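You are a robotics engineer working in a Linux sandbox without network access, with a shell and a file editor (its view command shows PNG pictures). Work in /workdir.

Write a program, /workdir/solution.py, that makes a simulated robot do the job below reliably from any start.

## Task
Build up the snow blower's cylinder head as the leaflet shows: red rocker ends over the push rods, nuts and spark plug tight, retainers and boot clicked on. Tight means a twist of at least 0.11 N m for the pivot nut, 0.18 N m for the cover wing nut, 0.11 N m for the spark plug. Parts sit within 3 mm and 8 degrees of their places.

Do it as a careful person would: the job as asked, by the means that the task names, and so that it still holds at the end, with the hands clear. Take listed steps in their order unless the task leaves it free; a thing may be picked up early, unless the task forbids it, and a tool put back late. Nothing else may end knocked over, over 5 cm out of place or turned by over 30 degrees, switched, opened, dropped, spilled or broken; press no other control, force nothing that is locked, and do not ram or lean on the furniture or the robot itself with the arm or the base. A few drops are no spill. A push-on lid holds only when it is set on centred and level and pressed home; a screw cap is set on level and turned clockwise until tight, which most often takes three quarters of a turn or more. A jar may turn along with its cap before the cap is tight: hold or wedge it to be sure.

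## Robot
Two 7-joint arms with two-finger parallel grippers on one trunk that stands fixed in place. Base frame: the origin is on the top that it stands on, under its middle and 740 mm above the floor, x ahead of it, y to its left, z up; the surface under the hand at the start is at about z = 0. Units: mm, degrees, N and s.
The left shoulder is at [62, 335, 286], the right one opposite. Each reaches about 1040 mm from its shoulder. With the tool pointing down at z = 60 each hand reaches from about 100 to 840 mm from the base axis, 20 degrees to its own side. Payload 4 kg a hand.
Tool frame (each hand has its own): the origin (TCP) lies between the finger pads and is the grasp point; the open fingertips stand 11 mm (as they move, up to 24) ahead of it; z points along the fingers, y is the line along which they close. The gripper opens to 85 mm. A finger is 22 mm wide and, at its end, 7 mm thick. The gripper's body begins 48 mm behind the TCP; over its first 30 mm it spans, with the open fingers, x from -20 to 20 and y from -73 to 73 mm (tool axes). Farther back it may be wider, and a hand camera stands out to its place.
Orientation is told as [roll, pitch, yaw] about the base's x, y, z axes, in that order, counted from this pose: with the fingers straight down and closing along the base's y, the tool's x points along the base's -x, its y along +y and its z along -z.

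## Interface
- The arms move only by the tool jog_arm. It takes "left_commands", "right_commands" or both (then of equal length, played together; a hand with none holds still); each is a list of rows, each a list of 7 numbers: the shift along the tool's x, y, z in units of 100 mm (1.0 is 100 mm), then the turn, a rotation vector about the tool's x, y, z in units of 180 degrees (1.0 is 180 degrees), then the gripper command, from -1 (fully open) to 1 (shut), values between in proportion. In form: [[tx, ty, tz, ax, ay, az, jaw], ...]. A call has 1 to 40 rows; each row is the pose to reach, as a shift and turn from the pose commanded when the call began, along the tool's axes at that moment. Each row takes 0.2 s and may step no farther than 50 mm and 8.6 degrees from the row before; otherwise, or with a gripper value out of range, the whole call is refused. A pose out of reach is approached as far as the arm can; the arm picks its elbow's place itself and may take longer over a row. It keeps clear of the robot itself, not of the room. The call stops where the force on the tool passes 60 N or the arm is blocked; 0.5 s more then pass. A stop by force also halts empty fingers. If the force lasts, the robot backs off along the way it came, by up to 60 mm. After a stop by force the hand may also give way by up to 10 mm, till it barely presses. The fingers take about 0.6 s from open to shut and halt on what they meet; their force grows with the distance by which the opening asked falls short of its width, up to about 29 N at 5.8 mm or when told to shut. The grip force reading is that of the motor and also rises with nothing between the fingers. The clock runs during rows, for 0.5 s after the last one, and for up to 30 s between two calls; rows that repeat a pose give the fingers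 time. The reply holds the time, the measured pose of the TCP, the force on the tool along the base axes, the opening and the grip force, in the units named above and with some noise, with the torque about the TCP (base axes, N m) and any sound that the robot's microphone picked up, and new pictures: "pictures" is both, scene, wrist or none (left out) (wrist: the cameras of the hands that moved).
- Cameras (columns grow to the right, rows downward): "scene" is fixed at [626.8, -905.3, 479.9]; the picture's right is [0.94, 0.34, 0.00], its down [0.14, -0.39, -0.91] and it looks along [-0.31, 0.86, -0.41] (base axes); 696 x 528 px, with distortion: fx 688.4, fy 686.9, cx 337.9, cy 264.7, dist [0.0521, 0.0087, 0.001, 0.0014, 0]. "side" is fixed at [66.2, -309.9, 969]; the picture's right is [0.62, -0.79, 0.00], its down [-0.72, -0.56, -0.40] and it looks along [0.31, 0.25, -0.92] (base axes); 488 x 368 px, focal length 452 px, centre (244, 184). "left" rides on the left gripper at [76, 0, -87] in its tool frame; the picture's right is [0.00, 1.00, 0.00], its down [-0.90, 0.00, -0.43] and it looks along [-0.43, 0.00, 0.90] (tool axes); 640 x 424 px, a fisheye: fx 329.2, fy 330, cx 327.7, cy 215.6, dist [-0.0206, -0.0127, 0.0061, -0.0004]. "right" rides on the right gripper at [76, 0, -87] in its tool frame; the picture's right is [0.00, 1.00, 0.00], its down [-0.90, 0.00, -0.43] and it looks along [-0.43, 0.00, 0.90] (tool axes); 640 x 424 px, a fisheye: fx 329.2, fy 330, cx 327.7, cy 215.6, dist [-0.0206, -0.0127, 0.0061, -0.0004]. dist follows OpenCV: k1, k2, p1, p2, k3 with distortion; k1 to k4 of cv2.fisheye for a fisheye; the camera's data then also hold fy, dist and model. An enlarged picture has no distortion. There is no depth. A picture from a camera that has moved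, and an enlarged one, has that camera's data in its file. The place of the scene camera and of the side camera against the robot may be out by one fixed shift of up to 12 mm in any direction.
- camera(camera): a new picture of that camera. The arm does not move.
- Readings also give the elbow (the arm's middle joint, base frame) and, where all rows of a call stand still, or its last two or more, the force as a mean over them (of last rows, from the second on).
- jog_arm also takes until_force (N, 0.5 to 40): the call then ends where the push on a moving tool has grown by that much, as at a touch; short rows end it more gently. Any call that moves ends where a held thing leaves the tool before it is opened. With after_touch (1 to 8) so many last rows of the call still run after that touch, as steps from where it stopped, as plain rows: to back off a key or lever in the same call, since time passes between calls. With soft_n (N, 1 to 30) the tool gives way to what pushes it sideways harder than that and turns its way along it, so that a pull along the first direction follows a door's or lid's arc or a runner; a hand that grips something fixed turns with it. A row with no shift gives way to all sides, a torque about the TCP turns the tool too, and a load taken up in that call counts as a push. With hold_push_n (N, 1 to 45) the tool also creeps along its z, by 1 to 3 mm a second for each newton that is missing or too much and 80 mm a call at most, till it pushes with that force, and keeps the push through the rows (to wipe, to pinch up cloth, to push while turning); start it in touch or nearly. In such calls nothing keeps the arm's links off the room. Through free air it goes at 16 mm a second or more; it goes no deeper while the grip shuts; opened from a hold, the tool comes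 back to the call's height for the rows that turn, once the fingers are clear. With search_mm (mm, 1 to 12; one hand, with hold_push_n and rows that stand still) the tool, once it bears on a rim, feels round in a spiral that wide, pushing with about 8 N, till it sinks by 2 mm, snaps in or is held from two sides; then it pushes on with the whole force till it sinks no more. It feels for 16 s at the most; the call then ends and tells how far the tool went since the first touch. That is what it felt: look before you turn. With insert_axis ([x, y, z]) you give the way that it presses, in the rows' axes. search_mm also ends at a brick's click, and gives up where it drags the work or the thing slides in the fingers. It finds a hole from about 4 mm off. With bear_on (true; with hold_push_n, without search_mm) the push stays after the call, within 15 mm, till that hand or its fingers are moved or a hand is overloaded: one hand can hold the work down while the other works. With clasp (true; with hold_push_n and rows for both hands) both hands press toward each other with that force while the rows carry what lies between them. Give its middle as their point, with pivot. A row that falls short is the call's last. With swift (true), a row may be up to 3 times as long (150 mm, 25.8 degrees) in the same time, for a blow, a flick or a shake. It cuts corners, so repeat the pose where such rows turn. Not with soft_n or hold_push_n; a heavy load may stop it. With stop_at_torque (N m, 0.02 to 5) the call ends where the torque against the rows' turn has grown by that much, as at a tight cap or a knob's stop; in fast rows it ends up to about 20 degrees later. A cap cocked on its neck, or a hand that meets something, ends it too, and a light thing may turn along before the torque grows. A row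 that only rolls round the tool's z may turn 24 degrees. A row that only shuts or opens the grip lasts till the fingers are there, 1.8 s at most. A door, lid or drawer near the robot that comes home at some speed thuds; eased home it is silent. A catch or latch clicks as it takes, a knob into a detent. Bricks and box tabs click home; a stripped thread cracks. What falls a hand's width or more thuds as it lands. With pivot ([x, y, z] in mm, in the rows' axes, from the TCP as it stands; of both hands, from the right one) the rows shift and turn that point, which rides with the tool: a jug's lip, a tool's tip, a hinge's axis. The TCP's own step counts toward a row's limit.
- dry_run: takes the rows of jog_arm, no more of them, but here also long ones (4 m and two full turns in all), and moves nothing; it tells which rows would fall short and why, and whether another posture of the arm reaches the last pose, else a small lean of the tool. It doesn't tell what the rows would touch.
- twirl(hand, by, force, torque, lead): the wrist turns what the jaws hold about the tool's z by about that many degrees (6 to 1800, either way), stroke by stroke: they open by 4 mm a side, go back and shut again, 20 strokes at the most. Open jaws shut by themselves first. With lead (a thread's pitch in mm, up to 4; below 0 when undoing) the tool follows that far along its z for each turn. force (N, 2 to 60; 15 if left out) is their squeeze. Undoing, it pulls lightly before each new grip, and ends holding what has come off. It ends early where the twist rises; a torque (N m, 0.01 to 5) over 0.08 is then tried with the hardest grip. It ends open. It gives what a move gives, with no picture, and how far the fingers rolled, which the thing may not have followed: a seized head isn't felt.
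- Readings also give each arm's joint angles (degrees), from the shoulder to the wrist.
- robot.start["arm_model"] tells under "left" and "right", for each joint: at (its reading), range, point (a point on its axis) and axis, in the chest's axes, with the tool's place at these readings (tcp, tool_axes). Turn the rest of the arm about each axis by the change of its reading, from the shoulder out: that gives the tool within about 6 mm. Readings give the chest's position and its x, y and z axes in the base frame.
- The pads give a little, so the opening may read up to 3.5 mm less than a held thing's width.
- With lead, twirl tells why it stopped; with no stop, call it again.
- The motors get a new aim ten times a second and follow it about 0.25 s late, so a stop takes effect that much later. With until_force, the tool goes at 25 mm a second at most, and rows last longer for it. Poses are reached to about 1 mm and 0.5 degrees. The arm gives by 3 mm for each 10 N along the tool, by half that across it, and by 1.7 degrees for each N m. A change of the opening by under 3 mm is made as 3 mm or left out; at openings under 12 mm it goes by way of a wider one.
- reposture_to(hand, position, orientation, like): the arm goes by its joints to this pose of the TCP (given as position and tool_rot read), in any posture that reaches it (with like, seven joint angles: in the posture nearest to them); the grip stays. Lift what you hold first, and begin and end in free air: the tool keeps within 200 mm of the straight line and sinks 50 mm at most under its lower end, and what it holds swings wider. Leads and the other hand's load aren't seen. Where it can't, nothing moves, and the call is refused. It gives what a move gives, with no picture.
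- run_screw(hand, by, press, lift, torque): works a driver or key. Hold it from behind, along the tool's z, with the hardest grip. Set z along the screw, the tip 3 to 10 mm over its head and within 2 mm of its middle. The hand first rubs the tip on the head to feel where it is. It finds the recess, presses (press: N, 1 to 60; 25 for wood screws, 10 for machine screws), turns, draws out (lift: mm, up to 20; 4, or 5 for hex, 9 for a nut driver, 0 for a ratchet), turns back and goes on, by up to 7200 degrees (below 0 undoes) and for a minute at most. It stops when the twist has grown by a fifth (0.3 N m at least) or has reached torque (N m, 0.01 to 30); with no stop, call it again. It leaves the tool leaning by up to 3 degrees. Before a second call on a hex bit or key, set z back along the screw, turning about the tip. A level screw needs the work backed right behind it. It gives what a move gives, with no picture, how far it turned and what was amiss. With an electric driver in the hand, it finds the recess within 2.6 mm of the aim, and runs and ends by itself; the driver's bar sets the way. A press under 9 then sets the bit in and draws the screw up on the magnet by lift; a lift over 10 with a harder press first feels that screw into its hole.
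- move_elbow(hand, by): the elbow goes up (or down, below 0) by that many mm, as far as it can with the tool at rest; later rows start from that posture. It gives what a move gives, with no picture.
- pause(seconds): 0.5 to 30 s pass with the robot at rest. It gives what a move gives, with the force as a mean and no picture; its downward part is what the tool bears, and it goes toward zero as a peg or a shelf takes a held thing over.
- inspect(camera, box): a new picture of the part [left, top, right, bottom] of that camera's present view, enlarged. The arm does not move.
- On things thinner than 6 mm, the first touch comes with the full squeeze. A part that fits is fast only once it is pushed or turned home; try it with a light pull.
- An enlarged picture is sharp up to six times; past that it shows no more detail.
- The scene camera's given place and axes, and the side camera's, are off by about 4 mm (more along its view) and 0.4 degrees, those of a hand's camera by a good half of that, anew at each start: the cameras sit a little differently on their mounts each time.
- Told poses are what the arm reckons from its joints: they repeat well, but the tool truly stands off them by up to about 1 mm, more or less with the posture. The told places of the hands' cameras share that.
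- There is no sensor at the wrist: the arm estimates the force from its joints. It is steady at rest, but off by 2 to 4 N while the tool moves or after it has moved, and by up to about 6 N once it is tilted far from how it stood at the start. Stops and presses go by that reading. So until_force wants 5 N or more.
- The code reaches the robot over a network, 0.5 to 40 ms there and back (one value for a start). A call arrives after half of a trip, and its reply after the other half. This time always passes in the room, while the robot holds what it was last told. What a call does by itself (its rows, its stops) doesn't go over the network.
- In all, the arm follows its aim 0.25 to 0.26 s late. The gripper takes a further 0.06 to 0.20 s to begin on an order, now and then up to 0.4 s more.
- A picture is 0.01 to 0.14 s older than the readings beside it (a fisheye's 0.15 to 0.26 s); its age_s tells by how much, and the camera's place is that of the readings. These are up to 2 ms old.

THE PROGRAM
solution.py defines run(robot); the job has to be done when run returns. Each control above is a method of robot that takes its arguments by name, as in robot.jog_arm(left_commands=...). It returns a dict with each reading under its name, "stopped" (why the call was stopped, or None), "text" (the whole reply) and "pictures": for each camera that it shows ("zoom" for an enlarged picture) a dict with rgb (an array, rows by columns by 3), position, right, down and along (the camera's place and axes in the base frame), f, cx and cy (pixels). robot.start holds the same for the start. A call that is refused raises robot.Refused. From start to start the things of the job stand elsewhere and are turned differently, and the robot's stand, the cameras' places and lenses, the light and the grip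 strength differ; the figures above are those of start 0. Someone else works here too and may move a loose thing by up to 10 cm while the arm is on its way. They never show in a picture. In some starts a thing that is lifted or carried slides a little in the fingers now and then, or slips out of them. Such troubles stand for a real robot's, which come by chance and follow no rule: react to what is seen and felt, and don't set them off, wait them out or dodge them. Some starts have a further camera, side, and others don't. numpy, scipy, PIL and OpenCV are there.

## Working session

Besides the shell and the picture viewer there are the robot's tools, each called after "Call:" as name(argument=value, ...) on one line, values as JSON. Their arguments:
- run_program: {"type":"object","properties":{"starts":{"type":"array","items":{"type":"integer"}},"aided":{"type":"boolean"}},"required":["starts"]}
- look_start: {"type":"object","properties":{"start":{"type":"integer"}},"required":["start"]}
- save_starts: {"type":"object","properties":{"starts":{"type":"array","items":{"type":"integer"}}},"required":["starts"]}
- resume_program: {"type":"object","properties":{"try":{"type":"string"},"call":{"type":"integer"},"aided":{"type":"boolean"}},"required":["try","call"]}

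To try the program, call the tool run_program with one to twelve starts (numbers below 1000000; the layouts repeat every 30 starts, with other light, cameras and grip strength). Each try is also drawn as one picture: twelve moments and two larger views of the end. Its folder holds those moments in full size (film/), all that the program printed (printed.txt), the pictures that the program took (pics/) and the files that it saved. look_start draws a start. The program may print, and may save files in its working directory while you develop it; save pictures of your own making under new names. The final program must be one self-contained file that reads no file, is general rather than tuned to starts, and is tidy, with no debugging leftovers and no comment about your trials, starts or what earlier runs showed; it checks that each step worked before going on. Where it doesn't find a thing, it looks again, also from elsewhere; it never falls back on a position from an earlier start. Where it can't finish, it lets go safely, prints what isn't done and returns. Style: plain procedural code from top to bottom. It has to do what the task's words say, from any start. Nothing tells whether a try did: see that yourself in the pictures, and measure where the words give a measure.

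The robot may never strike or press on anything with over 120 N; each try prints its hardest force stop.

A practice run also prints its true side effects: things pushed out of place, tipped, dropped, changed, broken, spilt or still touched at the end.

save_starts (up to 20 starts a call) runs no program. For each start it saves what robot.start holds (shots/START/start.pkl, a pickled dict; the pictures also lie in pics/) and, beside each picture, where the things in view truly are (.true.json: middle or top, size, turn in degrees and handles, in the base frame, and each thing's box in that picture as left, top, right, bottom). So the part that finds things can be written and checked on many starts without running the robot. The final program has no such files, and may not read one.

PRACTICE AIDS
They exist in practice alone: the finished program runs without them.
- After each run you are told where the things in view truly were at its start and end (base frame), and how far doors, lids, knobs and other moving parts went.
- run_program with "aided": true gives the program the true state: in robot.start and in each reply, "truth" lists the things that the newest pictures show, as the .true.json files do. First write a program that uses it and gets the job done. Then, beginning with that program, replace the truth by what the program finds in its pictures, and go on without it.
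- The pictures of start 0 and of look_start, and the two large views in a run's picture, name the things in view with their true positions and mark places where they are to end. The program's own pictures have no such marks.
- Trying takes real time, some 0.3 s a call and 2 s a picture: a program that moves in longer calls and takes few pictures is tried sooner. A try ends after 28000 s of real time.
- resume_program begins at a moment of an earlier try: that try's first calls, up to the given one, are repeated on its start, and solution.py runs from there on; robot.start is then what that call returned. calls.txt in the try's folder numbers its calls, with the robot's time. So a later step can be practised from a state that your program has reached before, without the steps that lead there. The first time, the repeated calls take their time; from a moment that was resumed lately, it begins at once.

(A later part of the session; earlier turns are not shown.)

View /workdir/tmp/m.png

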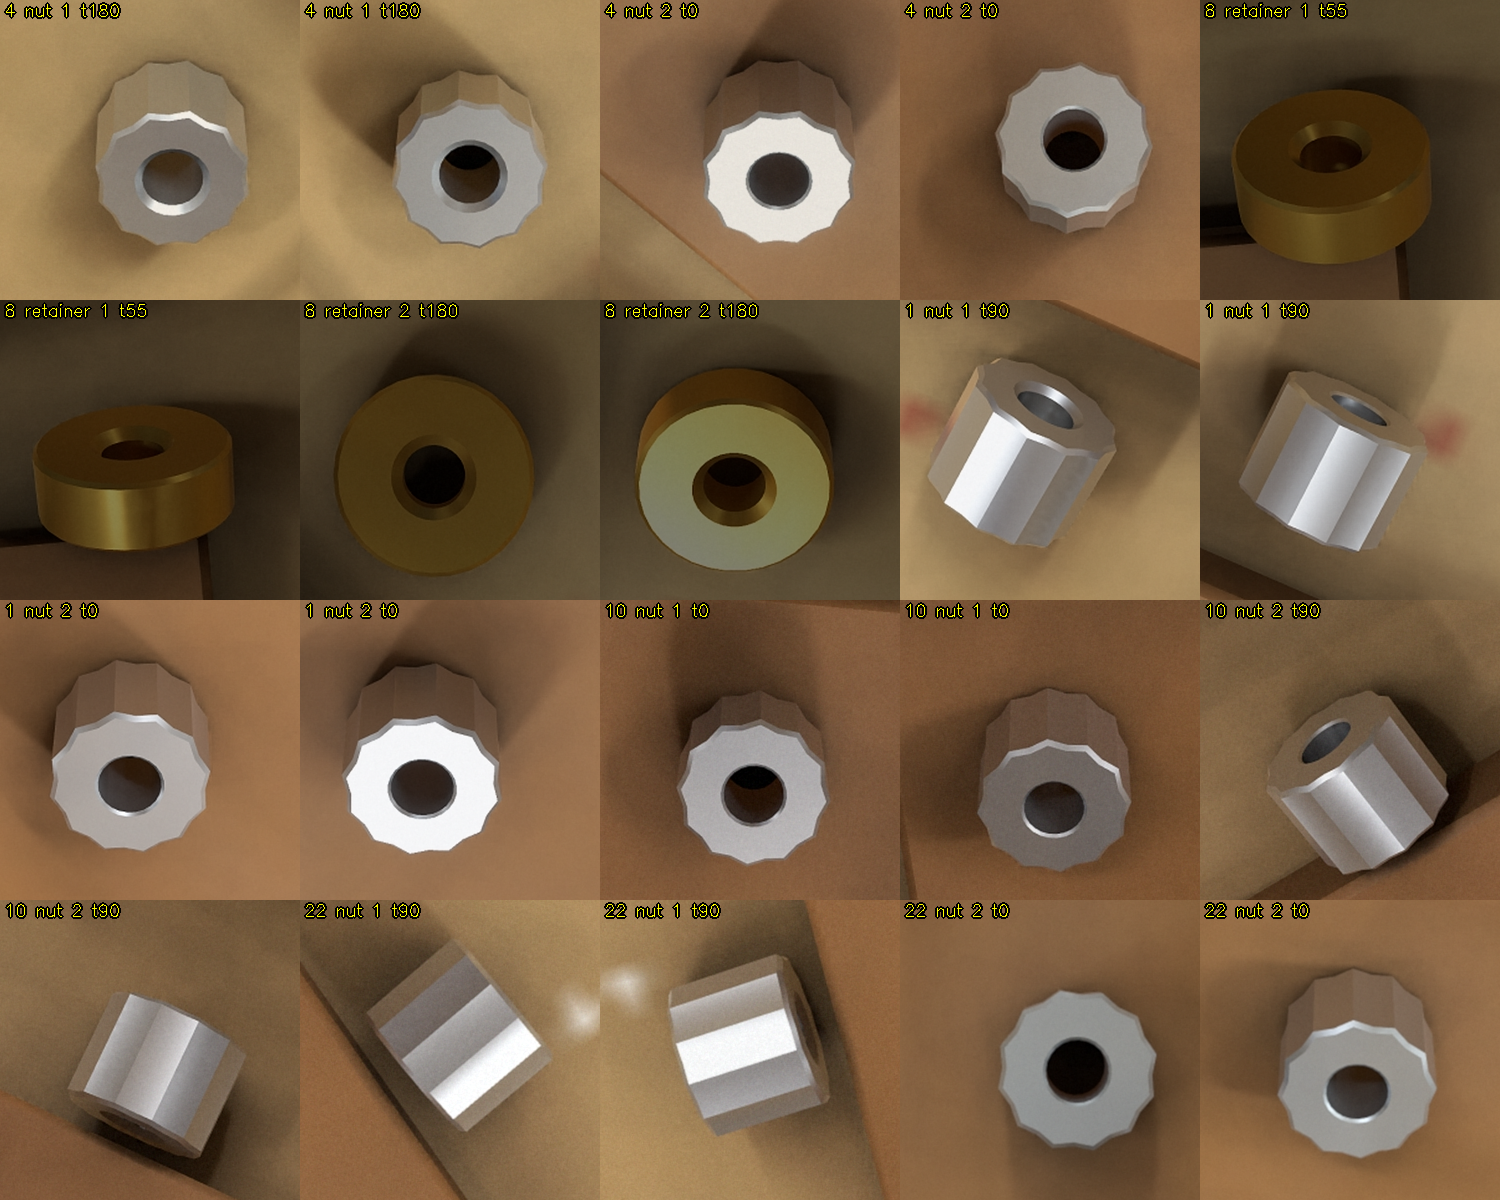

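```bash
cd /workdir; ls; wc -l src/* dev/*; cat src/10_geometry.py src/20_models.py
```

```text
__pycache__
dev
pics
runs
shots
solution.py
src
start0
tmp
   177 src/10_geometry.py
   112 src/20_models.py
   302 src/30_arms.py
   104 src/40_cameras.py
   115 src/50_fitting.py
   223 src/55_finding.py
   237 src/60_planning.py
   180 src/70_handling.py
     9 dev/cal.pkl
    55 dev/close0.pkl
    61 dev/close1.pkl
    36 dev/collect.py
    15 dev/data.py
    64 dev/dims.py
    13 dev/e1.py
    21 dev/e2.py
    24 dev/e3.py
    94 dev/fit0.py
    72 dev/lib0.py
    21 dev/m_head.py
    25 dev/m_head2.py
    10 dev/mk.sh
    37 dev/off.py
    87 dev/rec.py
     7 dev/t.py
    21 dev/t_close.py
    25 dev/t_plan.py
   471 dev/truth.pkl
     1 dev/truthdata.py
    19 dev/util.py
    21 dev/x1.py
    19 dev/x2.py
    29 dev/x3.py
    19 dev/x4.py
    12 dev/x5.py
    47 dev/x6.py
    26 dev/x7.py
  2811 total
import cv2
import numpy as np
from scipy.spatial import ConvexHull, cKDTree
from scipy.spatial.transform import Rotation

# --------------------------------------------------------------------------------------
# Geometry. Units are mm and degrees; a pose is a 4x4 matrix.
# --------------------------------------------------------------------------------------

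X, Y, Z = np.eye(3)


def unit(v):
    v = np.asarray(v, float)
    return v / (np.linalg.norm(v, axis=-1, keepdims=True) + 1e-12)


def norm(v):
    return float(np.linalg.norm(v))


def angle(a, b):
    return float(np.degrees(np.arccos(np.clip(unit(a) @ unit(b), -1, 1))))


def wrap(degrees):
    return (degrees + 180) % 360 - 180


def turn(rotvec):
    return cv2.Rodrigues(np.radians(np.asarray(rotvec, float)))[0]


def rotvec_of(R):
    return np.degrees(Rotation.from_matrix(R[:3, :3]).as_rotvec())


def turn_between(a, b):
    axis = np.cross(a, b)
    if norm(axis) < 1e-9:
        axis = np.cross(a, X if abs(a[0]) < 0.9 else Y)
    return turn(unit(axis) * angle(a, b))


def pose(R=None, p=(0, 0, 0)):
    T = np.eye(4)
    if R is not None:
        T[:3, :3] = R[:3, :3]
    T[:3, 3] = p
    return T


def upright(x, y, z, yaw):
    return pose(turn(Z * yaw), (x, y, z))


def yaw_of(T):
    return float(np.degrees(np.arctan2(T[1, 0], T[0, 0])))


def inv(T):
    return pose(T[:3, :3].T, -T[:3, :3].T @ T[:3, 3])


def apply(T, points):
    return np.asarray(points, float) @ T[:3, :3].T + T[:3, 3]


def shifted(T, by):
    return pose(T, T[:3, 3] + by)


def nudged(T, step):
    """The pose after a shift step[:3] and a turn step[3:] about its own origin."""
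    return pose(turn(step[3:]) @ T[:3, :3], T[:3, 3] + step[:3])


def step_between(A, B):
    return np.r_[B[:3, 3] - A[:3, 3], rotvec_of(B[:3, :3] @ A[:3, :3].T)]


# --------------------------------------------------------------------------------------
# Shapes are unions of convex solids, with sample points on their edges and faces.
# --------------------------------------------------------------------------------------


def solid(points, colour, traced=True):
    """The convex hull of the points. Only a traced solid's edges are sought in pictures."""
    points = np.asarray(points, float)
    hull = ConvexHull(points)
    normals = hull.equations[:, :3]
    face, corner = np.nonzero((hull.neighbors > np.arange(len(normals))[:, None])
                              & ((normals[:, None] * normals[hull.neighbors]).sum(axis=2) < 0.99999))
    edges = np.stack([points[hull.simplices[face, corner - 1]], points[hull.simplices[face, corner - 2]],
                      normals[face], normals[hull.neighbors[face, corner]]], axis=1)
    return {"corners": points[hull.vertices], "middle": points.mean(axis=0), "faces": points[hull.simplices], "edges": edges,
            "planes": np.unique(hull.equations.round(6), axis=0), "colour": colour, "traced": traced}


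def block(xs, ys, zs, colour, traced=True):
    return solid([(x, y, z) for x in xs for y in ys for z in zs], colour, traced)


def lathe(profile, colour, at=(0, 0), sides=36, phase=0, traced=True):
    """A convex solid of revolution about z; the profile lists (radius, height)."""
    a = np.radians(phase + np.arange(sides) * 360 / sides)
    return solid([(at[0] + r * np.cos(t), at[1] + r * np.sin(t), z) for r, z in profile for t in a], colour, traced)


def post(radius, z0, z1, colour, at=(0, 0), **more):
    return lathe([(radius, z0), (radius, z1)], colour, at, **more)


def inside(body, points, depth):
    within = ((points > body["corners"].min(axis=0)) & (points < body["corners"].max(axis=0))).all(axis=1)
    within[within] = (points[within] @ body["planes"][:, :3].T + body["planes"][:, 3]).max(axis=1) < -depth
    return within


def face_points(body, spacing):
    """Points spread over the faces, in strips along each triangle's longest side."""
    found = []
    for corners in body["faces"]:
        sides = np.linalg.norm(corners - corners[[1, 2, 0]], axis=1)
        a, b, c = np.roll(corners, -sides.argmax(), axis=0)
        u = np.linspace(0, 1, int(sides.max() / spacing * 1.3) + 2)[:, None, None]
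        v = np.linspace(0, 1, int(sides.min() / spacing * 1.3) + 2)[None, :, None]
        tip, near, far = (a, b, c) if sides.argmin() == (sides.argmax() + 1) % 3 else (b, a, c)
        found.append((tip + u * (near - tip + v * (far - near))).reshape(-1, 3))
    points = np.concatenate(found)
    return points[np.unique(np.round(points / spacing) @ [1, 1e3, 1e6], return_index=True)[1]]


def shape(solids, holes=(), trace_step=1.5, cloud_step=2.5):
    """Holes are (x, y, z, radius, side): round mouths that open along side * z."""
    rows = [np.zeros((0, 14))]
    for body in solids:
        if body["traced"]:
            length = np.linalg.norm(body["edges"][:, 1] - body["edges"][:, 0], axis=1)
            count = np.maximum(1, np.round(length / trace_step)).astype(int)
            a, b, n1, n2 = np.repeat(body["edges"], count, axis=0).transpose(1, 0, 2)
            share = np.concatenate([(np.arange(n) + 0.5) / n for n in count])[:, None]
            rows.append(np.c_[a + share * (b - a), unit(b - a), n1, n2, np.repeat(np.minimum(1, length / trace_step), count),
                              np.zeros(len(a))])
    for x, y, z, radius, side in holes:
        for t in np.linspace(0, 2 * np.pi, 24, endpoint=False):
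            c, s = np.cos(t), np.sin(t)
            rows.append([[x + radius * c, y + radius * s, z, -s, c, 0, 0, 0, side, 0, 0, side, 1, 1]])
    rows = np.concatenate(rows)
    cloud = np.concatenate([face_points(body, cloud_step) for body in solids])
    for body in solids:
        rows = rows[~inside(body, rows[:, :3], 0.05)]
        cloud = cloud[~inside(body, cloud, 0.05)]
    corners = np.concatenate([body["corners"] for body in solids])
    return {"solids": solids, "holes": holes, "points": rows[:, :3], "along": rows[:, 3:6], "n1": rows[:, 6:9],
            "n2": rows[:, 9:12], "weight": rows[:, 12],
            "sharp": ((rows[:, 6:9] * rows[:, 9:12]).sum(1) < 0.8) | (rows[:, 13] > 0),
            "cloud": np.concatenate([cloud, corners]), "corners": corners,
            "radius": np.linalg.norm(corners, axis=1).max()}


def hidden_by(solids, points, eye):
    """Which of the points the solids hide from the eye (all in the solids' frame)."""
    hidden = np.zeros(len(points), bool)
    sight = unit(points - eye)
    for body in solids:
        middle = body["middle"]
        reach = np.linalg.norm(body["corners"] - middle, axis=1).max()
        near = np.flatnonzero(~hidden & (norm(middle - eye) ** 2 - (sight @ (middle - eye)) ** 2 < reach ** 2))
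        if len(near):
            normals, offsets = body["planes"][:, :3], body["planes"][:, 3] + 0.08
            a, b = points[near] @ normals.T + offsets, normals @ eye + offsets
            t = a / np.where(np.abs(a - b) < 1e-9, 1e-9, a - b)
            enter = np.where(a > 0, np.where(b < 0, t, 2), 0).max(axis=1)
            leave = np.where((a <= 0) & (b > 0), t, 1).min(axis=1)
            hidden[near] = enter < leave
    return hidden


# --------------------------------------------------------------------------------------
# The things of the job. A part's origin is its middle, and its z points up once it is fitted.
# --------------------------------------------------------------------------------------

DECK = 52.0
VALVES_X = (0.0, -48.0)
VALVE_Y, ROD_Y = -30.0, 30.0
CENTRE_STUD = (-24.0, 0.0)
PLUG_HOLE = (66.0, 0.0)
STEM_TOP, SEAT, STUD_TOP, CENTRE_STUD_TOP, BOSS_TOP = 86.0, 86.9, 109.1, 144.4, 56.0


def head_shape():
    solids = [block((-100, 100), (-75, 75), (0, 18.3), "pine"),
              block((-84, 84), (-57, 57), (18.3, DECK), "deck"),
              block((-83.8, 83.8), (-60.7, 60.7), (46.5, 48.4), "deck"),
              block((-83, 83), (-60, 60), (22, 47), "deck", False),
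              post(11.5, DECK, BOSS_TOP, "deck", PLUG_HOLE),
              lathe([(3, DECK), (3, CENTRE_STUD_TOP - 1.2), (1.8, CENTRE_STUD_TOP)], "steel", CENTRE_STUD, 24)]
    holes = [(*PLUG_HOLE, BOSS_TOP, 7.2, 1)]
    for side in (-1, 1):
        solids += [post(7.4, DECK, 57.2, "dark", (70, 42 * side), sides=6, phase=30),
                   block((-70.5, 22.5), (46.6 * side, 48.5 * side), (DECK, 57.3), "deck"),
                   block((-24 + 44.6 * side, -24 + 46.5 * side), (-46.6, 46.6), (DECK, 57.3), "deck")]
    for x in VALVES_X:
        solids += [lathe([(6.7, DECK), (6.7, 59.6), (3.1, 62.2)], "brass", (x, VALVE_Y), 24),
                   lathe([(2.95, DECK), (2.95, STEM_TOP - 1), (2, STEM_TOP)], "steel", (x, VALVE_Y), 24),
                   lathe([(2.95, SEAT), (2.95, STUD_TOP - 1), (2, STUD_TOP)], "dark", (x, 0), 24),
                   block((x - 10.5, x + 10.5), (-6.65, 6.65), (DECK, SEAT), "deck"),
                   block((x - 10.5, x - 8.7), (-6.65, 6.65), (SEAT, 92.1), "deck"),
                   block((x + 8.7, x + 10.5), (-6.65, 6.65), (SEAT, 92.1), "deck")]
        holes.append((x, ROD_Y, DECK, 3.5, 1))
    return shape(solids, holes, 2.5, 3)


def bore(radius, z0, z1):
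    return [(0, 0, z0, radius, -1), (0, 0, z1, radius, 1)]


def drum(radius, half, chamfer, colour):
    return lathe([(radius - chamfer, -half), (radius, chamfer - half), (radius, half - chamfer), (radius - chamfer, half)], colour)


def make_shapes():
    wing = ((6, -7.9), (6, -1.1), (13.9, 9.1), (18.7, 8.2), (18.7, 0.7), (13, -5.9))
    wings = [solid([(side * x, y, z) for x, z in wing for y in (-2, 2)], "steel") for side in (-1, 1)]
    nose = solid([(x, y, z) for x in (-5, 5)
                  for y, z in ((-11.9, -6.5), (-11.9, 4.4), (-29.1, 0.4), (-36, -2.5), (-36, -6.5))], "dark")
    tail = solid([(side * (6 - cut), y, z) for side in (-1, 1) for cut, z in ((1.5, -6.5), (0, -5), (0, 0), (1.5, 1.55))
                  for y in (11.9, 36 - cut)], "dark")
    ribs = [block((-38, 38), (y - 1.2, y + 1.2), (26.3, 27.6), "orange") for y in (-42, -34, -26, 26, 34, 42)]
    return {
        "head": head_shape(),
        "spring": shape([post(10.05, -10.5, 10.5, "dark")], bore(7.35, -10.5, 10.5)),
        "retainer": shape([drum(10.95, 3.9, 0.55, "gold")], bore(4.85, -3.9, 3.9)),
        "rod": shape([lathe([(1.5, -33.2), (3, -31.7), (3, 31.7), (1.5, 33.2)], "steel", sides=24)]),
        "rocker": shape([block((-6.85, 6.85), (-11.9, 11.9), (-6.5, 4.45), "dark"), tail, nose,
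                         post(4.65, 1.55, 6, "red", (0, 30), sides=6, phase=30)], bore(3.7, -6.5, 4.45)),
        "nut": shape([post(8.25, -6.3, 6.3, "steel")], [(0, 0, -6.3, 4.3, -1), (0, 0, 6.3, 3.4, 1)]),
        "plug": shape([lathe([(5.3, -29.8), (6.75, -28.35), (6.75, -16.8)], "dark"),
                       post(11.5, -16.8, -5.9, "steel", sides=6, phase=30), lathe([(6, -5.9), (6, 20.7), (4.5, 22.2)], "white"),
                       lathe([(3, 22.2), (3, 29.2), (2.4, 29.8)], "steel", sides=24)]),
        "cover": shape([block((-50.9, 50.9), (-52.9, 52.9), (-39.3, 26.3), "orange"), post(14.8, 26.3, 39.3, "orange"), *ribs],
                       [(0, 0, 39.3, 3.75, 1)], 3, 4),
        "wing nut": shape([post(8, -9.1, 1.1, "steel"), *wings], bore(3.4, -9.1, 1.1)),
        "boot": shape([lathe([(10, -20), (10, 16.9), (7, 20)], "dark")], [(0, 0, -20, 6.85, -1)]),
        "small board": shape([block((-99.7, 99.7), (-84.7, 84.7), (0, 11.7), "board"),
                              *[post(10.5, 11.7, 31.6, "pine", (x, 60)) for x in (-80, 80)],
                              *[post(5.6, 11.7, 19.8, "pine", (x, -62.4)) for x in (-27, 27)]], (), 3, 3),
        "large board": shape([block((-109.7, 109.7), (-84.7, 84.7), (0, 11.7), "board"),
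                              post(14.2, 11.7, 23, "pine", (-68.5, 60)), post(4.5, 11.7, 20.7, "pine", (-68.5, 0))], (), 3, 3),
        "leaflet": shape([solid([(x, y + t, z) for x in (-210, 210) for y, z in ((0, 0), (140, 264)) for t in (0, 4)],
                                "paper")], (), 8, 10),
        "trunk": shape([post(52, 0, 45, "robot", traced=False), post(48, 45, 64, "robot", traced=False),
                        post(34, 64, 86, "robot", traced=False), block((-115, 70), (-28, 28), (84, 105), "robot", False),
                        solid([(x + 18 * np.cos(t), 18 * np.sin(t), z) for x, z in ((0, 105), (-110, 750))
                               for t in np.arange(12) * np.pi / 6], "robot", False)], (), 3, 5),
        "arm base": shape([post(58, 0, 345, "robot", sides=16, traced=False)], (), 3, 8),
    }


SHAPES = make_shapes()


def fingertip(gap):
    """How far the fingertips stand ahead of the TCP at this opening."""
    return float(np.sqrt(57.5 ** 2 - (gap / 2 - 5.7) ** 2) - 33)


def finger_solids(narrow, wide):
    """The room that the fingers take up between two openings."""
    solids = []
    inner, outer, tip, back = narrow / 2, wide / 2, fingertip(narrow), fingertip(wide)
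    for side in (-1, 1):
        for section in ([(11, inner, tip), (11, outer + 7.5, tip), (11, inner, back - 38), (11, outer + 7.5, back - 38)],
                        [(8, outer + 6, tip - 3), (8, outer + 13, tip - 3), (13.5, outer + 6, back - 40),
                         (13.5, outer + 27, back - 40)],
                        [(19.5, inner, tip - 37), (19.5, outer + 14, tip - 37), (19.5, outer + 33, tip - 46),
                         (19.5, max(63, outer + 33), -58), (19.5, 70, -98), (19.5, 5, -98)]):
            solids.append(solid([(s * x, side * y, z) for x, y, z in section for s in (-1, 1)], "robot", False))
    return solids


PALM = [block((-20, 20), (-36, 36), (-80, -52), "robot", False),
        lathe([(30, -78), (39, -95), (39, -140)], "robot", sides=12, traced=False),
        solid([(x, y, z) for x, z in ((35, -122), (60, -98), (88, -88), (101, -116), (40, -142)) for y in (-16, 16)],
              "robot", False),
        block((-68, -35), (-16, 16), (-136, -87), "robot", False),
        block((0, 76), (-49, 49), (-182, -140), "robot", False),
        post(49, -360, -140, "robot", sides=12, traced=False)]
```

```bash
cd /workdir; cat src/30_arms.py src/40_cameras.py
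```

```text
# --------------------------------------------------------------------------------------
# What is known during a run
# --------------------------------------------------------------------------------------

HANDS = ("left", "right")
OPEN = 85.3
state = {}      # the robot, its latest reading, each hand's commanded opening, the bench's axes
things = {}     # name -> {"kind", "pose"} for everything that has been located


class Trouble(Exception):
    """A step did not work as planned."""


def control(name, **arguments):
    reply = getattr(state["robot"], name)(**arguments)
    if "right_position" in reply:
        state["reading"] = reply
    return reply


def tool_pose(hand):
    reading = state["reading"]
    R = Rotation.from_euler("xyz", reading[hand + "_tool_rot"], degrees=True).as_matrix()
    return pose(R @ np.diag([-1.0, 1.0, -1.0]), reading[hand + "_position"])


def finger_gap(hand):
    return state["reading"][hand + "_finger_gap"]


def tool_force(hand):
    return np.array(state["reading"][hand + "_contact_force"], float)


def other(hand):
    return HANDS[hand == "left"]


# --------------------------------------------------------------------------------------
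# Reach and clearance
# --------------------------------------------------------------------------------------

UPPER_ARM, FOREARM, WRIST = 421.0, 314.5, 309.5
BACK_WALL = 265     # the bench's post and back wall stand this far behind the row of parts boards


def shoulder(hand):
    return np.array([60.0, 330.0 if hand == "left" else -330.0, 286.0])


def arm_line(hand, position, axis):
    """Elbow and wrist for a TCP position and tool axis, with the elbow as high as it goes."""
    wrist = position - WRIST * axis
    span = np.clip(norm(wrist - shoulder(hand)), 120, UPPER_ARM + FOREARM - 1)
    out = unit(wrist - shoulder(hand))
    along = (span ** 2 + UPPER_ARM ** 2 - FOREARM ** 2) / (2 * span)
    return shoulder(hand) + along * out + np.sqrt(UPPER_ARM ** 2 - along ** 2) * unit(Z - out * out[2]), wrist


def forearm(hand, position, axis):
    """The forearm's direction, taken to lean outward a little even where it hangs straight down."""
    elbow, wrist = arm_line(hand, position, axis)
    along, outward = unit(wrist - elbow), unit((wrist - shoulder(hand)) * [1, 1, 0])
    return unit(along + outward * max(0, 0.5 - along @ outward))


def rolled(hand, position, axis, roll):
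    """The tool pose at which the last joint stands at about this angle."""
    y = unit(np.cross(axis, forearm(hand, position, axis)))
    R = np.column_stack([np.cross(y, axis), y, axis])
    return pose(R @ turn(-Z * roll), position)


def roll_of(hand, T):
    R = rolled(hand, T[:3, 3], T[:3, 2], 0)[:3, :3].T @ T[:3, :3]
    return -yaw_of(R)


def reach_margin(hand, T):
    """Roughly how many degrees the arm stays inside its limits at this tool pose."""
    out = T[:3, 3] - WRIST * T[:3, 2] - shoulder(hand)
    bend = angle(forearm(hand, T[:3, 3], T[:3, 2]), T[:3, 2])
    return min((norm(out) - 240) / 3, (725 - norm(out)) / 2, (norm(out[:2]) - 90) / 3, 114 - bend, bend - 15,
               165 - abs(roll_of(hand, T)))


def hull_of(solids):
    return {"planes": np.concatenate([body["planes"] for body in solids]).astype(np.float32),
            "starts": np.cumsum([0] + [len(body["planes"]) for body in solids[:-1]]),
            "corners": np.concatenate([body["corners"] for body in solids])}


PALM_HULL = hull_of(PALM)
FINGER_HULLS = {}


def finger_hull(narrow, wide):
    key = (round(narrow), round(wide))
    if key not in FINGER_HULLS:
        FINGER_HULLS[key] = hull_of(finger_solids(*key))
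    return FINGER_HULLS[key]


def hull_distance(hull, points):
    """A lower bound of the distance from the points to the hull, in its own frame (30 at most)."""
    near = points[((points > hull["corners"].min(axis=0) - 30) & (points < hull["corners"].max(axis=0) + 30)).all(axis=1)]
    if not len(near):
        return 30.0
    heights = hull["planes"][:, :3] @ near.T.astype(np.float32) + hull["planes"][:, 3:]
    return min(30.0, min(float(part.max(axis=0).min()) for part in np.split(heights, hull["starts"][1:])))


def obstacles(but=(), around=None, radius=420):
    cloud = np.concatenate([apply(thing["pose"], SHAPES[thing["kind"]]["cloud"])
                            for name, thing in things.items() if name not in but])
    return cloud if around is None else cloud[np.linalg.norm(cloud - around, axis=1) < radius]


def finger_clearance(T, narrow, wide, cloud):
    hull = finger_hull(narrow, wide)
    return min(apply(T, hull["corners"])[:, 2].min(), hull_distance(hull, apply(inv(T), cloud)))


def palm_clearance(T, cloud):
    return min(apply(T, PALM_HULL["corners"])[:, 2].min(), hull_distance(PALM_HULL, apply(inv(T), cloud)))


def arm_points(hand, T):
    elbow, wrist = arm_line(hand, T[:3, 3], T[:3, 2])
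    return np.concatenate([np.linspace(shoulder(hand), elbow, 5)[2:], np.linspace(elbow, wrist, 6),
                           np.linspace(wrist, T[:3, 3] - 50 * T[:3, 2], 5)])


def wall_clearance(hand, T):
    if "bench" not in state:
        return 100.0
    to_bench = inv(state["bench"])
    corners = np.concatenate([PALM_HULL["corners"], finger_hull(OPEN, OPEN)["corners"]])
    return BACK_WALL - max(apply(to_bench, arm_points(hand, T))[:, 1].max() + 60, apply(to_bench @ T, corners)[:, 1].max())


def arm_clearance(hand, T):
    """How far the arm's links stay from the back wall, the trunk's pole and the other arm."""
    pole = np.linspace((0, 0, 105), (-110, 0, 750), 14)
    links = arm_points(hand, T)[:-2, None]
    return min(wall_clearance(hand, T), np.linalg.norm(links - pole, axis=2).min() - 72,
               np.linalg.norm(links - state["idle"][other(hand)], axis=2).min() - 120)


def note_idle(hand):
    """Notes where this arm stands while the other one works."""
    state["idle"][hand] = np.concatenate([np.linspace(shoulder(hand), state["reading"][hand + "_elbow"], 8),
                                          arm_points(hand, tool_pose(hand))[3:]])


def pose_is_free(hand, T, cloud, gap=OPEN, margin=12):
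    return (reach_margin(hand, T) > 0 and arm_clearance(hand, T) > 0 and palm_clearance(T, cloud) > margin
            and finger_clearance(T, gap, gap, cloud) > margin)


# --------------------------------------------------------------------------------------
# Moving
# --------------------------------------------------------------------------------------

CRUISE = 185    # the height at which a hand and its load clear everything on the bench


def rows_for(hand, path):
    to_tool = inv(tool_pose(hand))
    jaw = float(np.clip(1 - 2 * state["opening"][hand] / OPEN, -1, 1))
    return [[*map(float, np.r_[(to_tool @ T)[:3, 3] / 100, rotvec_of(to_tool @ T) / 180]), jaw] for T in path]


def follow(hand, path, **options):
    """Runs through the poses, one a row. Tells whether the hand got to the end."""
    size = 25 if len(path) > 36 else 36
    for first in range(0, len(path), size):
        part = path[first:first + size]
        part = straight(tool_pose(hand), part[0], 48)[:-1] + part
        reply = control("jog_arm", **{hand + "_commands": rows_for(hand, part)}, **options)
        short = norm(tool_pose(hand)[:3, 3] - part[-1][:3, 3]) > 10 or "out of reach" in reply["text"]
        if reply["stopped"] or short:
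            return False
    return True


def straight(A, B, stride=45.0):
    step = step_between(A, B)
    n = int(max(1, np.ceil(norm(step[:3]) / stride), np.ceil(norm(step[3:]) / 8.2)))
    return [nudged(A, step * (i + 1) / n) for i in range(n)]


def glide(hand, T, stride=45.0, rest=0, **options):
    return follow(hand, straight(tool_pose(hand), T, stride) + [T] * rest, **options)


def set_opening(hand, gap):
    state["opening"][hand] = gap
    follow(hand, [tool_pose(hand)])


def sweep(hand, A, B, via=()):
    """Poses from A to B through the points via, with the wrist rolling the way that its joint allows."""
    roll_a, roll_b = roll_of(hand, A), roll_of(hand, B)
    if abs(roll_a) > 120:
        last_joint = state["reading"][hand + "_joint angles"][6] * (1 if hand == "right" else -1)
        roll_a = last_joint + wrap(roll_a - last_joint)
    knots = np.array([A[:3, 3], *via, B[:3, 3]])
    marks = np.r_[0, np.cumsum(np.linalg.norm(np.diff(knots, axis=0), axis=1) + 1e-3)]
    n = int(max(1, marks[-1] / 43, abs(roll_b - roll_a) / 12))
    while True:
        path = [rolled(hand, np.array([np.interp(t * marks[-1], marks, knots[:, i]) for i in range(3)]),
                       unit((1 - t) * A[:3, 2] + t * B[:3, 2]), (1 - t) * roll_a + t * roll_b)
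                for t in np.linspace(0, 1, n + 1)]
        steps = np.array([step_between(a, b) for a, b in zip(path, path[1:])])
        excess = max(np.linalg.norm(steps[:, :3], axis=1).max() / 45, np.linalg.norm(steps[:, 3:], axis=1).max() / 7.8)
        if excess <= 1 or n > 150:
            return path[1:] if excess <= 1 else None
        n = max(n + 1, int(n * min(excess, 1.5)))


def route(hand, goal, load=0):
    """A free way to the goal, over the things on the bench. The load hangs that far below the TCP."""
    start = tool_pose(hand)
    cloud = obstacles(but=[state["held"][hand]])[::3]
    gap = max(state["opening"][hand], finger_gap(hand))
    middle = (start[:3, 3] + goal[:3, 3]) / 2
    outward = unit((middle - shoulder(hand)) * [1, 1, 0])
    best, best_margin = None, -np.inf
    for height in (0, CRUISE + load, CRUISE + load + 60):
        A, B = [T if T[2, 3] >= height else shifted(T, Z * (height - T[2, 3])) for T in (start, goal)]
        for bulge in (0, 80, 160):
            across = sweep(hand, A, B, [(A[:3, 3] + B[:3, 3]) / 2 + outward * bulge] if bulge else ())
            if across is None:
                continue
            ends = min(10, reach_margin(hand, start), reach_margin(hand, goal))
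            walls = min(5, arm_clearance(hand, start), arm_clearance(hand, goal))
            margin = min(min(reach_margin(hand, T) - ends + 8, arm_clearance(hand, T) - walls + 3,
                             min(palm_clearance(T, cloud), finger_clearance(T, gap, gap, cloud),
                                 finger_clearance(shifted(T, -Z * load), gap, gap, cloud)) - 15) for T in across)
            if margin > best_margin:
                best_margin = margin
                best = (straight(start, A) if A is not start else []) + across + (straight(B, goal) if B is not goal else [])
            if margin >= 0:
                return best
    if best_margin < -12:
        raise Trouble("no free way for the %s hand" % hand)
    return best


def raise_elbow(hand):
    T = tool_pose(hand)
    lack = arm_line(hand, T[:3, 3], T[:3, 2])[0][2] - state["reading"][hand + "_elbow"][2]
    if lack > 15:
        control("move_elbow", hand=hand, by=float(lack))


def travel(hand, goal, load=0):
    raise_elbow(hand)
    if not follow(hand, route(hand, goal, load) + [goal] * 2):
        raise Trouble("the %s hand was stopped on its way" % hand)


def ready_pose(hand):
    """A pose high over the bench, close to the arm's own base and clear of the wall."""
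    cloud = obstacles()[::5]
    poses = [rolled(hand, shoulder(hand) + 330 * turn(Z * yaw) @ X + 40 * Z, -Z, 0) for yaw in range(-25, -85, -8)]
    return max(poses, key=lambda T: min(wall_clearance(hand, T), finger_clearance(T, OPEN, OPEN, cloud), 25))


def park(hand):
    """Raises the arm out of the other one's way."""
    if not state["parked"][hand]:
        ready = ready_pose(hand)
        travel(hand, ready)
        away = state["bench"][:3, 0] if hand == "right" else unit((ready[:3, 3] - shoulder(hand)) * [1, 1, 0])
        follow(hand, sweep(hand, tool_pose(hand), rolled(hand, shoulder(hand) + 500 * away + 610 * Z, away, 0)))
        state["parked"][hand] = True
        note_idle(hand)


def activate(hand):
    park(other(hand))
    if state["parked"][hand]:
        follow(hand, sweep(hand, tool_pose(hand), ready_pose(hand)))
        state["parked"][hand] = False
    state["hand"] = hand


def begin(robot):
    state.clear()
    things.clear()
    state.update(robot=robot, reading=robot.start, opening={hand: OPEN for hand in HANDS},
                 held={hand: None for hand in HANDS}, parked={hand: False for hand in HANDS},
                 lens=robot.start["pictures"], mount={hand: np.zeros(6) for hand in HANDS}, hand="right", idle={})
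    things["trunk"] = {"kind": "trunk", "pose": np.eye(4)}
    for hand in HANDS:
        note_idle(hand)
        things[hand + " base"] = {"kind": "arm base", "pose": pose(None, shoulder(hand) * [1, 1, 0])}


# --------------------------------------------------------------------------------------
# Pictures. A view is an enlarged, undistorted picture of a hand camera with that camera's pose.
# --------------------------------------------------------------------------------------

CAMERA = pose(np.column_stack([Y, unit([-0.9026, 0, -0.4305]), unit([-0.4305, 0, 0.9026])]), (76, 0, -87))


def mount(hand):
    """The camera's pose on the hand, with the correction found by calibration."""
    return CAMERA @ nudged(np.eye(4), state["mount"][hand])


def fisheye_pixels(hand, rays):
    lens = state["lens"][hand]
    off_axis = np.hypot(rays[:, 0], rays[:, 1]) + 1e-9
    theta = np.arctan2(off_axis, rays[:, 2])
    bent = theta * np.polyval([*lens["dist"][::-1], 1], theta ** 2)
    return rays[:, :2] * (bent / off_axis)[:, None] * (lens["f"], lens["fy"]) + (lens["cx"], lens["cy"])


def snap(hand, target, radius):
    """A view of the ball of this radius round the target."""
    middle = apply(inv(tool_pose(hand) @ mount(hand)), target)
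    u, v = fisheye_pixels(hand, middle[None])[0]
    half = max(36, state["lens"][hand]["f"] * np.arctan(radius / norm(middle)))
    height, width = state["lens"][hand]["rgb"].shape[:2]
    u, v = np.clip(u, 0, width), np.clip(v, 0, height)
    box = [int(max(0, u - half)), int(max(0, v - half)), int(min(width, u + half)), int(min(height, v + half))]
    picture = control("inspect", camera=hand, box=box)["pictures"]["zoom"]
    return make_view(picture, hand, tool_pose(hand), finger_gap(hand))


def make_view(picture, hand, tool, gap):
    return aligned({"hand": hand, "tool": tool, "gap": gap, "f": picture["f"], "rgb": picture["rgb"],
                    "centre": np.array([picture["cx"], picture["cy"]]),
                    "smooth": cv2.GaussianBlur(picture["rgb"].astype(np.float32), (0, 0), 0.8)})


def aligned(view, slack=np.zeros(6)):
    """The view with its camera's pose as the latest calibration has it."""
    return {**view, "pose": view["tool"] @ mount(view["hand"]) @ nudged(np.eye(4), slack)}


def pixels(view, points):
    local = apply(inv(view["pose"]), points)
    return local[..., :2] / np.maximum(local[..., 2:], 1) * view["f"] + view["centre"]


def eye_of(view):
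    return view["pose"][:3, 3]


def sight_is_clear(eye, target, but=()):
    probes = target + np.array([(0, 0, 0), (9, 0, 0), (-9, 0, 0), (0, 9, 0), (0, -9, 0)])
    for name, thing in things.items():
        if name not in but and thing["kind"] in ("head", "cover", "trunk", "leaflet", "arm base"):
            to_thing = inv(thing["pose"])
            if hidden_by(SHAPES[thing["kind"]]["solids"], apply(to_thing, probes), apply(to_thing, eye)).any():
                return False
    return True


def viewpoints(hand, target, distance, leans=(0, 14, 28), but=()):
    """Free tool poses from which the camera sees the target a little above its picture's middle."""
    cloud = obstacles(but=[state["held"][hand]], around=target, radius=distance + 300)[::3]
    sight = CAMERA[:3, :3] @ unit([0, -0.14, 1])
    found = []
    for lean in leans:
        for yaw in range(0, 360, 20):
            R = turn(Z * yaw) @ turn(Y * lean) @ np.diag([-1.0, 1.0, -1.0])
            eye = target - distance * R @ sight
            T = pose(R, eye - R @ CAMERA[:3, 3])
            if reach_margin(hand, T) > 4 and pose_is_free(hand, T, cloud, margin=18) and sight_is_clear(eye, target, but):
                found.append(T)
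    return found


def effort(hand, T):
    """About how many seconds the hand needs to get there."""
    now = tool_pose(hand)
    return max(norm(T[:3, 3] - now[:3, 3]) / 220, abs(roll_of(hand, T) - roll_of(hand, now)) / 42)


def sight_from(T, target):
    return target - apply(T, CAMERA[:3, 3])


def pick_viewpoints(hand, target, candidates, count, apart, seen_from=()):
    """Viewpoints that are near at hand and whose lines of sight lie about this many degrees apart."""
    chosen, sights = [], [target - eye for eye in seen_from]
    while candidates and len(chosen) < count:
        best = min(candidates, key=lambda T: effort(hand, T)
                   + 0.5 * sum(max(0, apart - angle(sight_from(T, target), s)) for s in sights))
        candidates = [T for T in candidates if T is not best]
        chosen.append(best)
        sights.append(sight_from(best, target))
    return chosen


def look_from(hand, T, target, radius):
    travel(hand, T)
    return snap(hand, target, radius)
```

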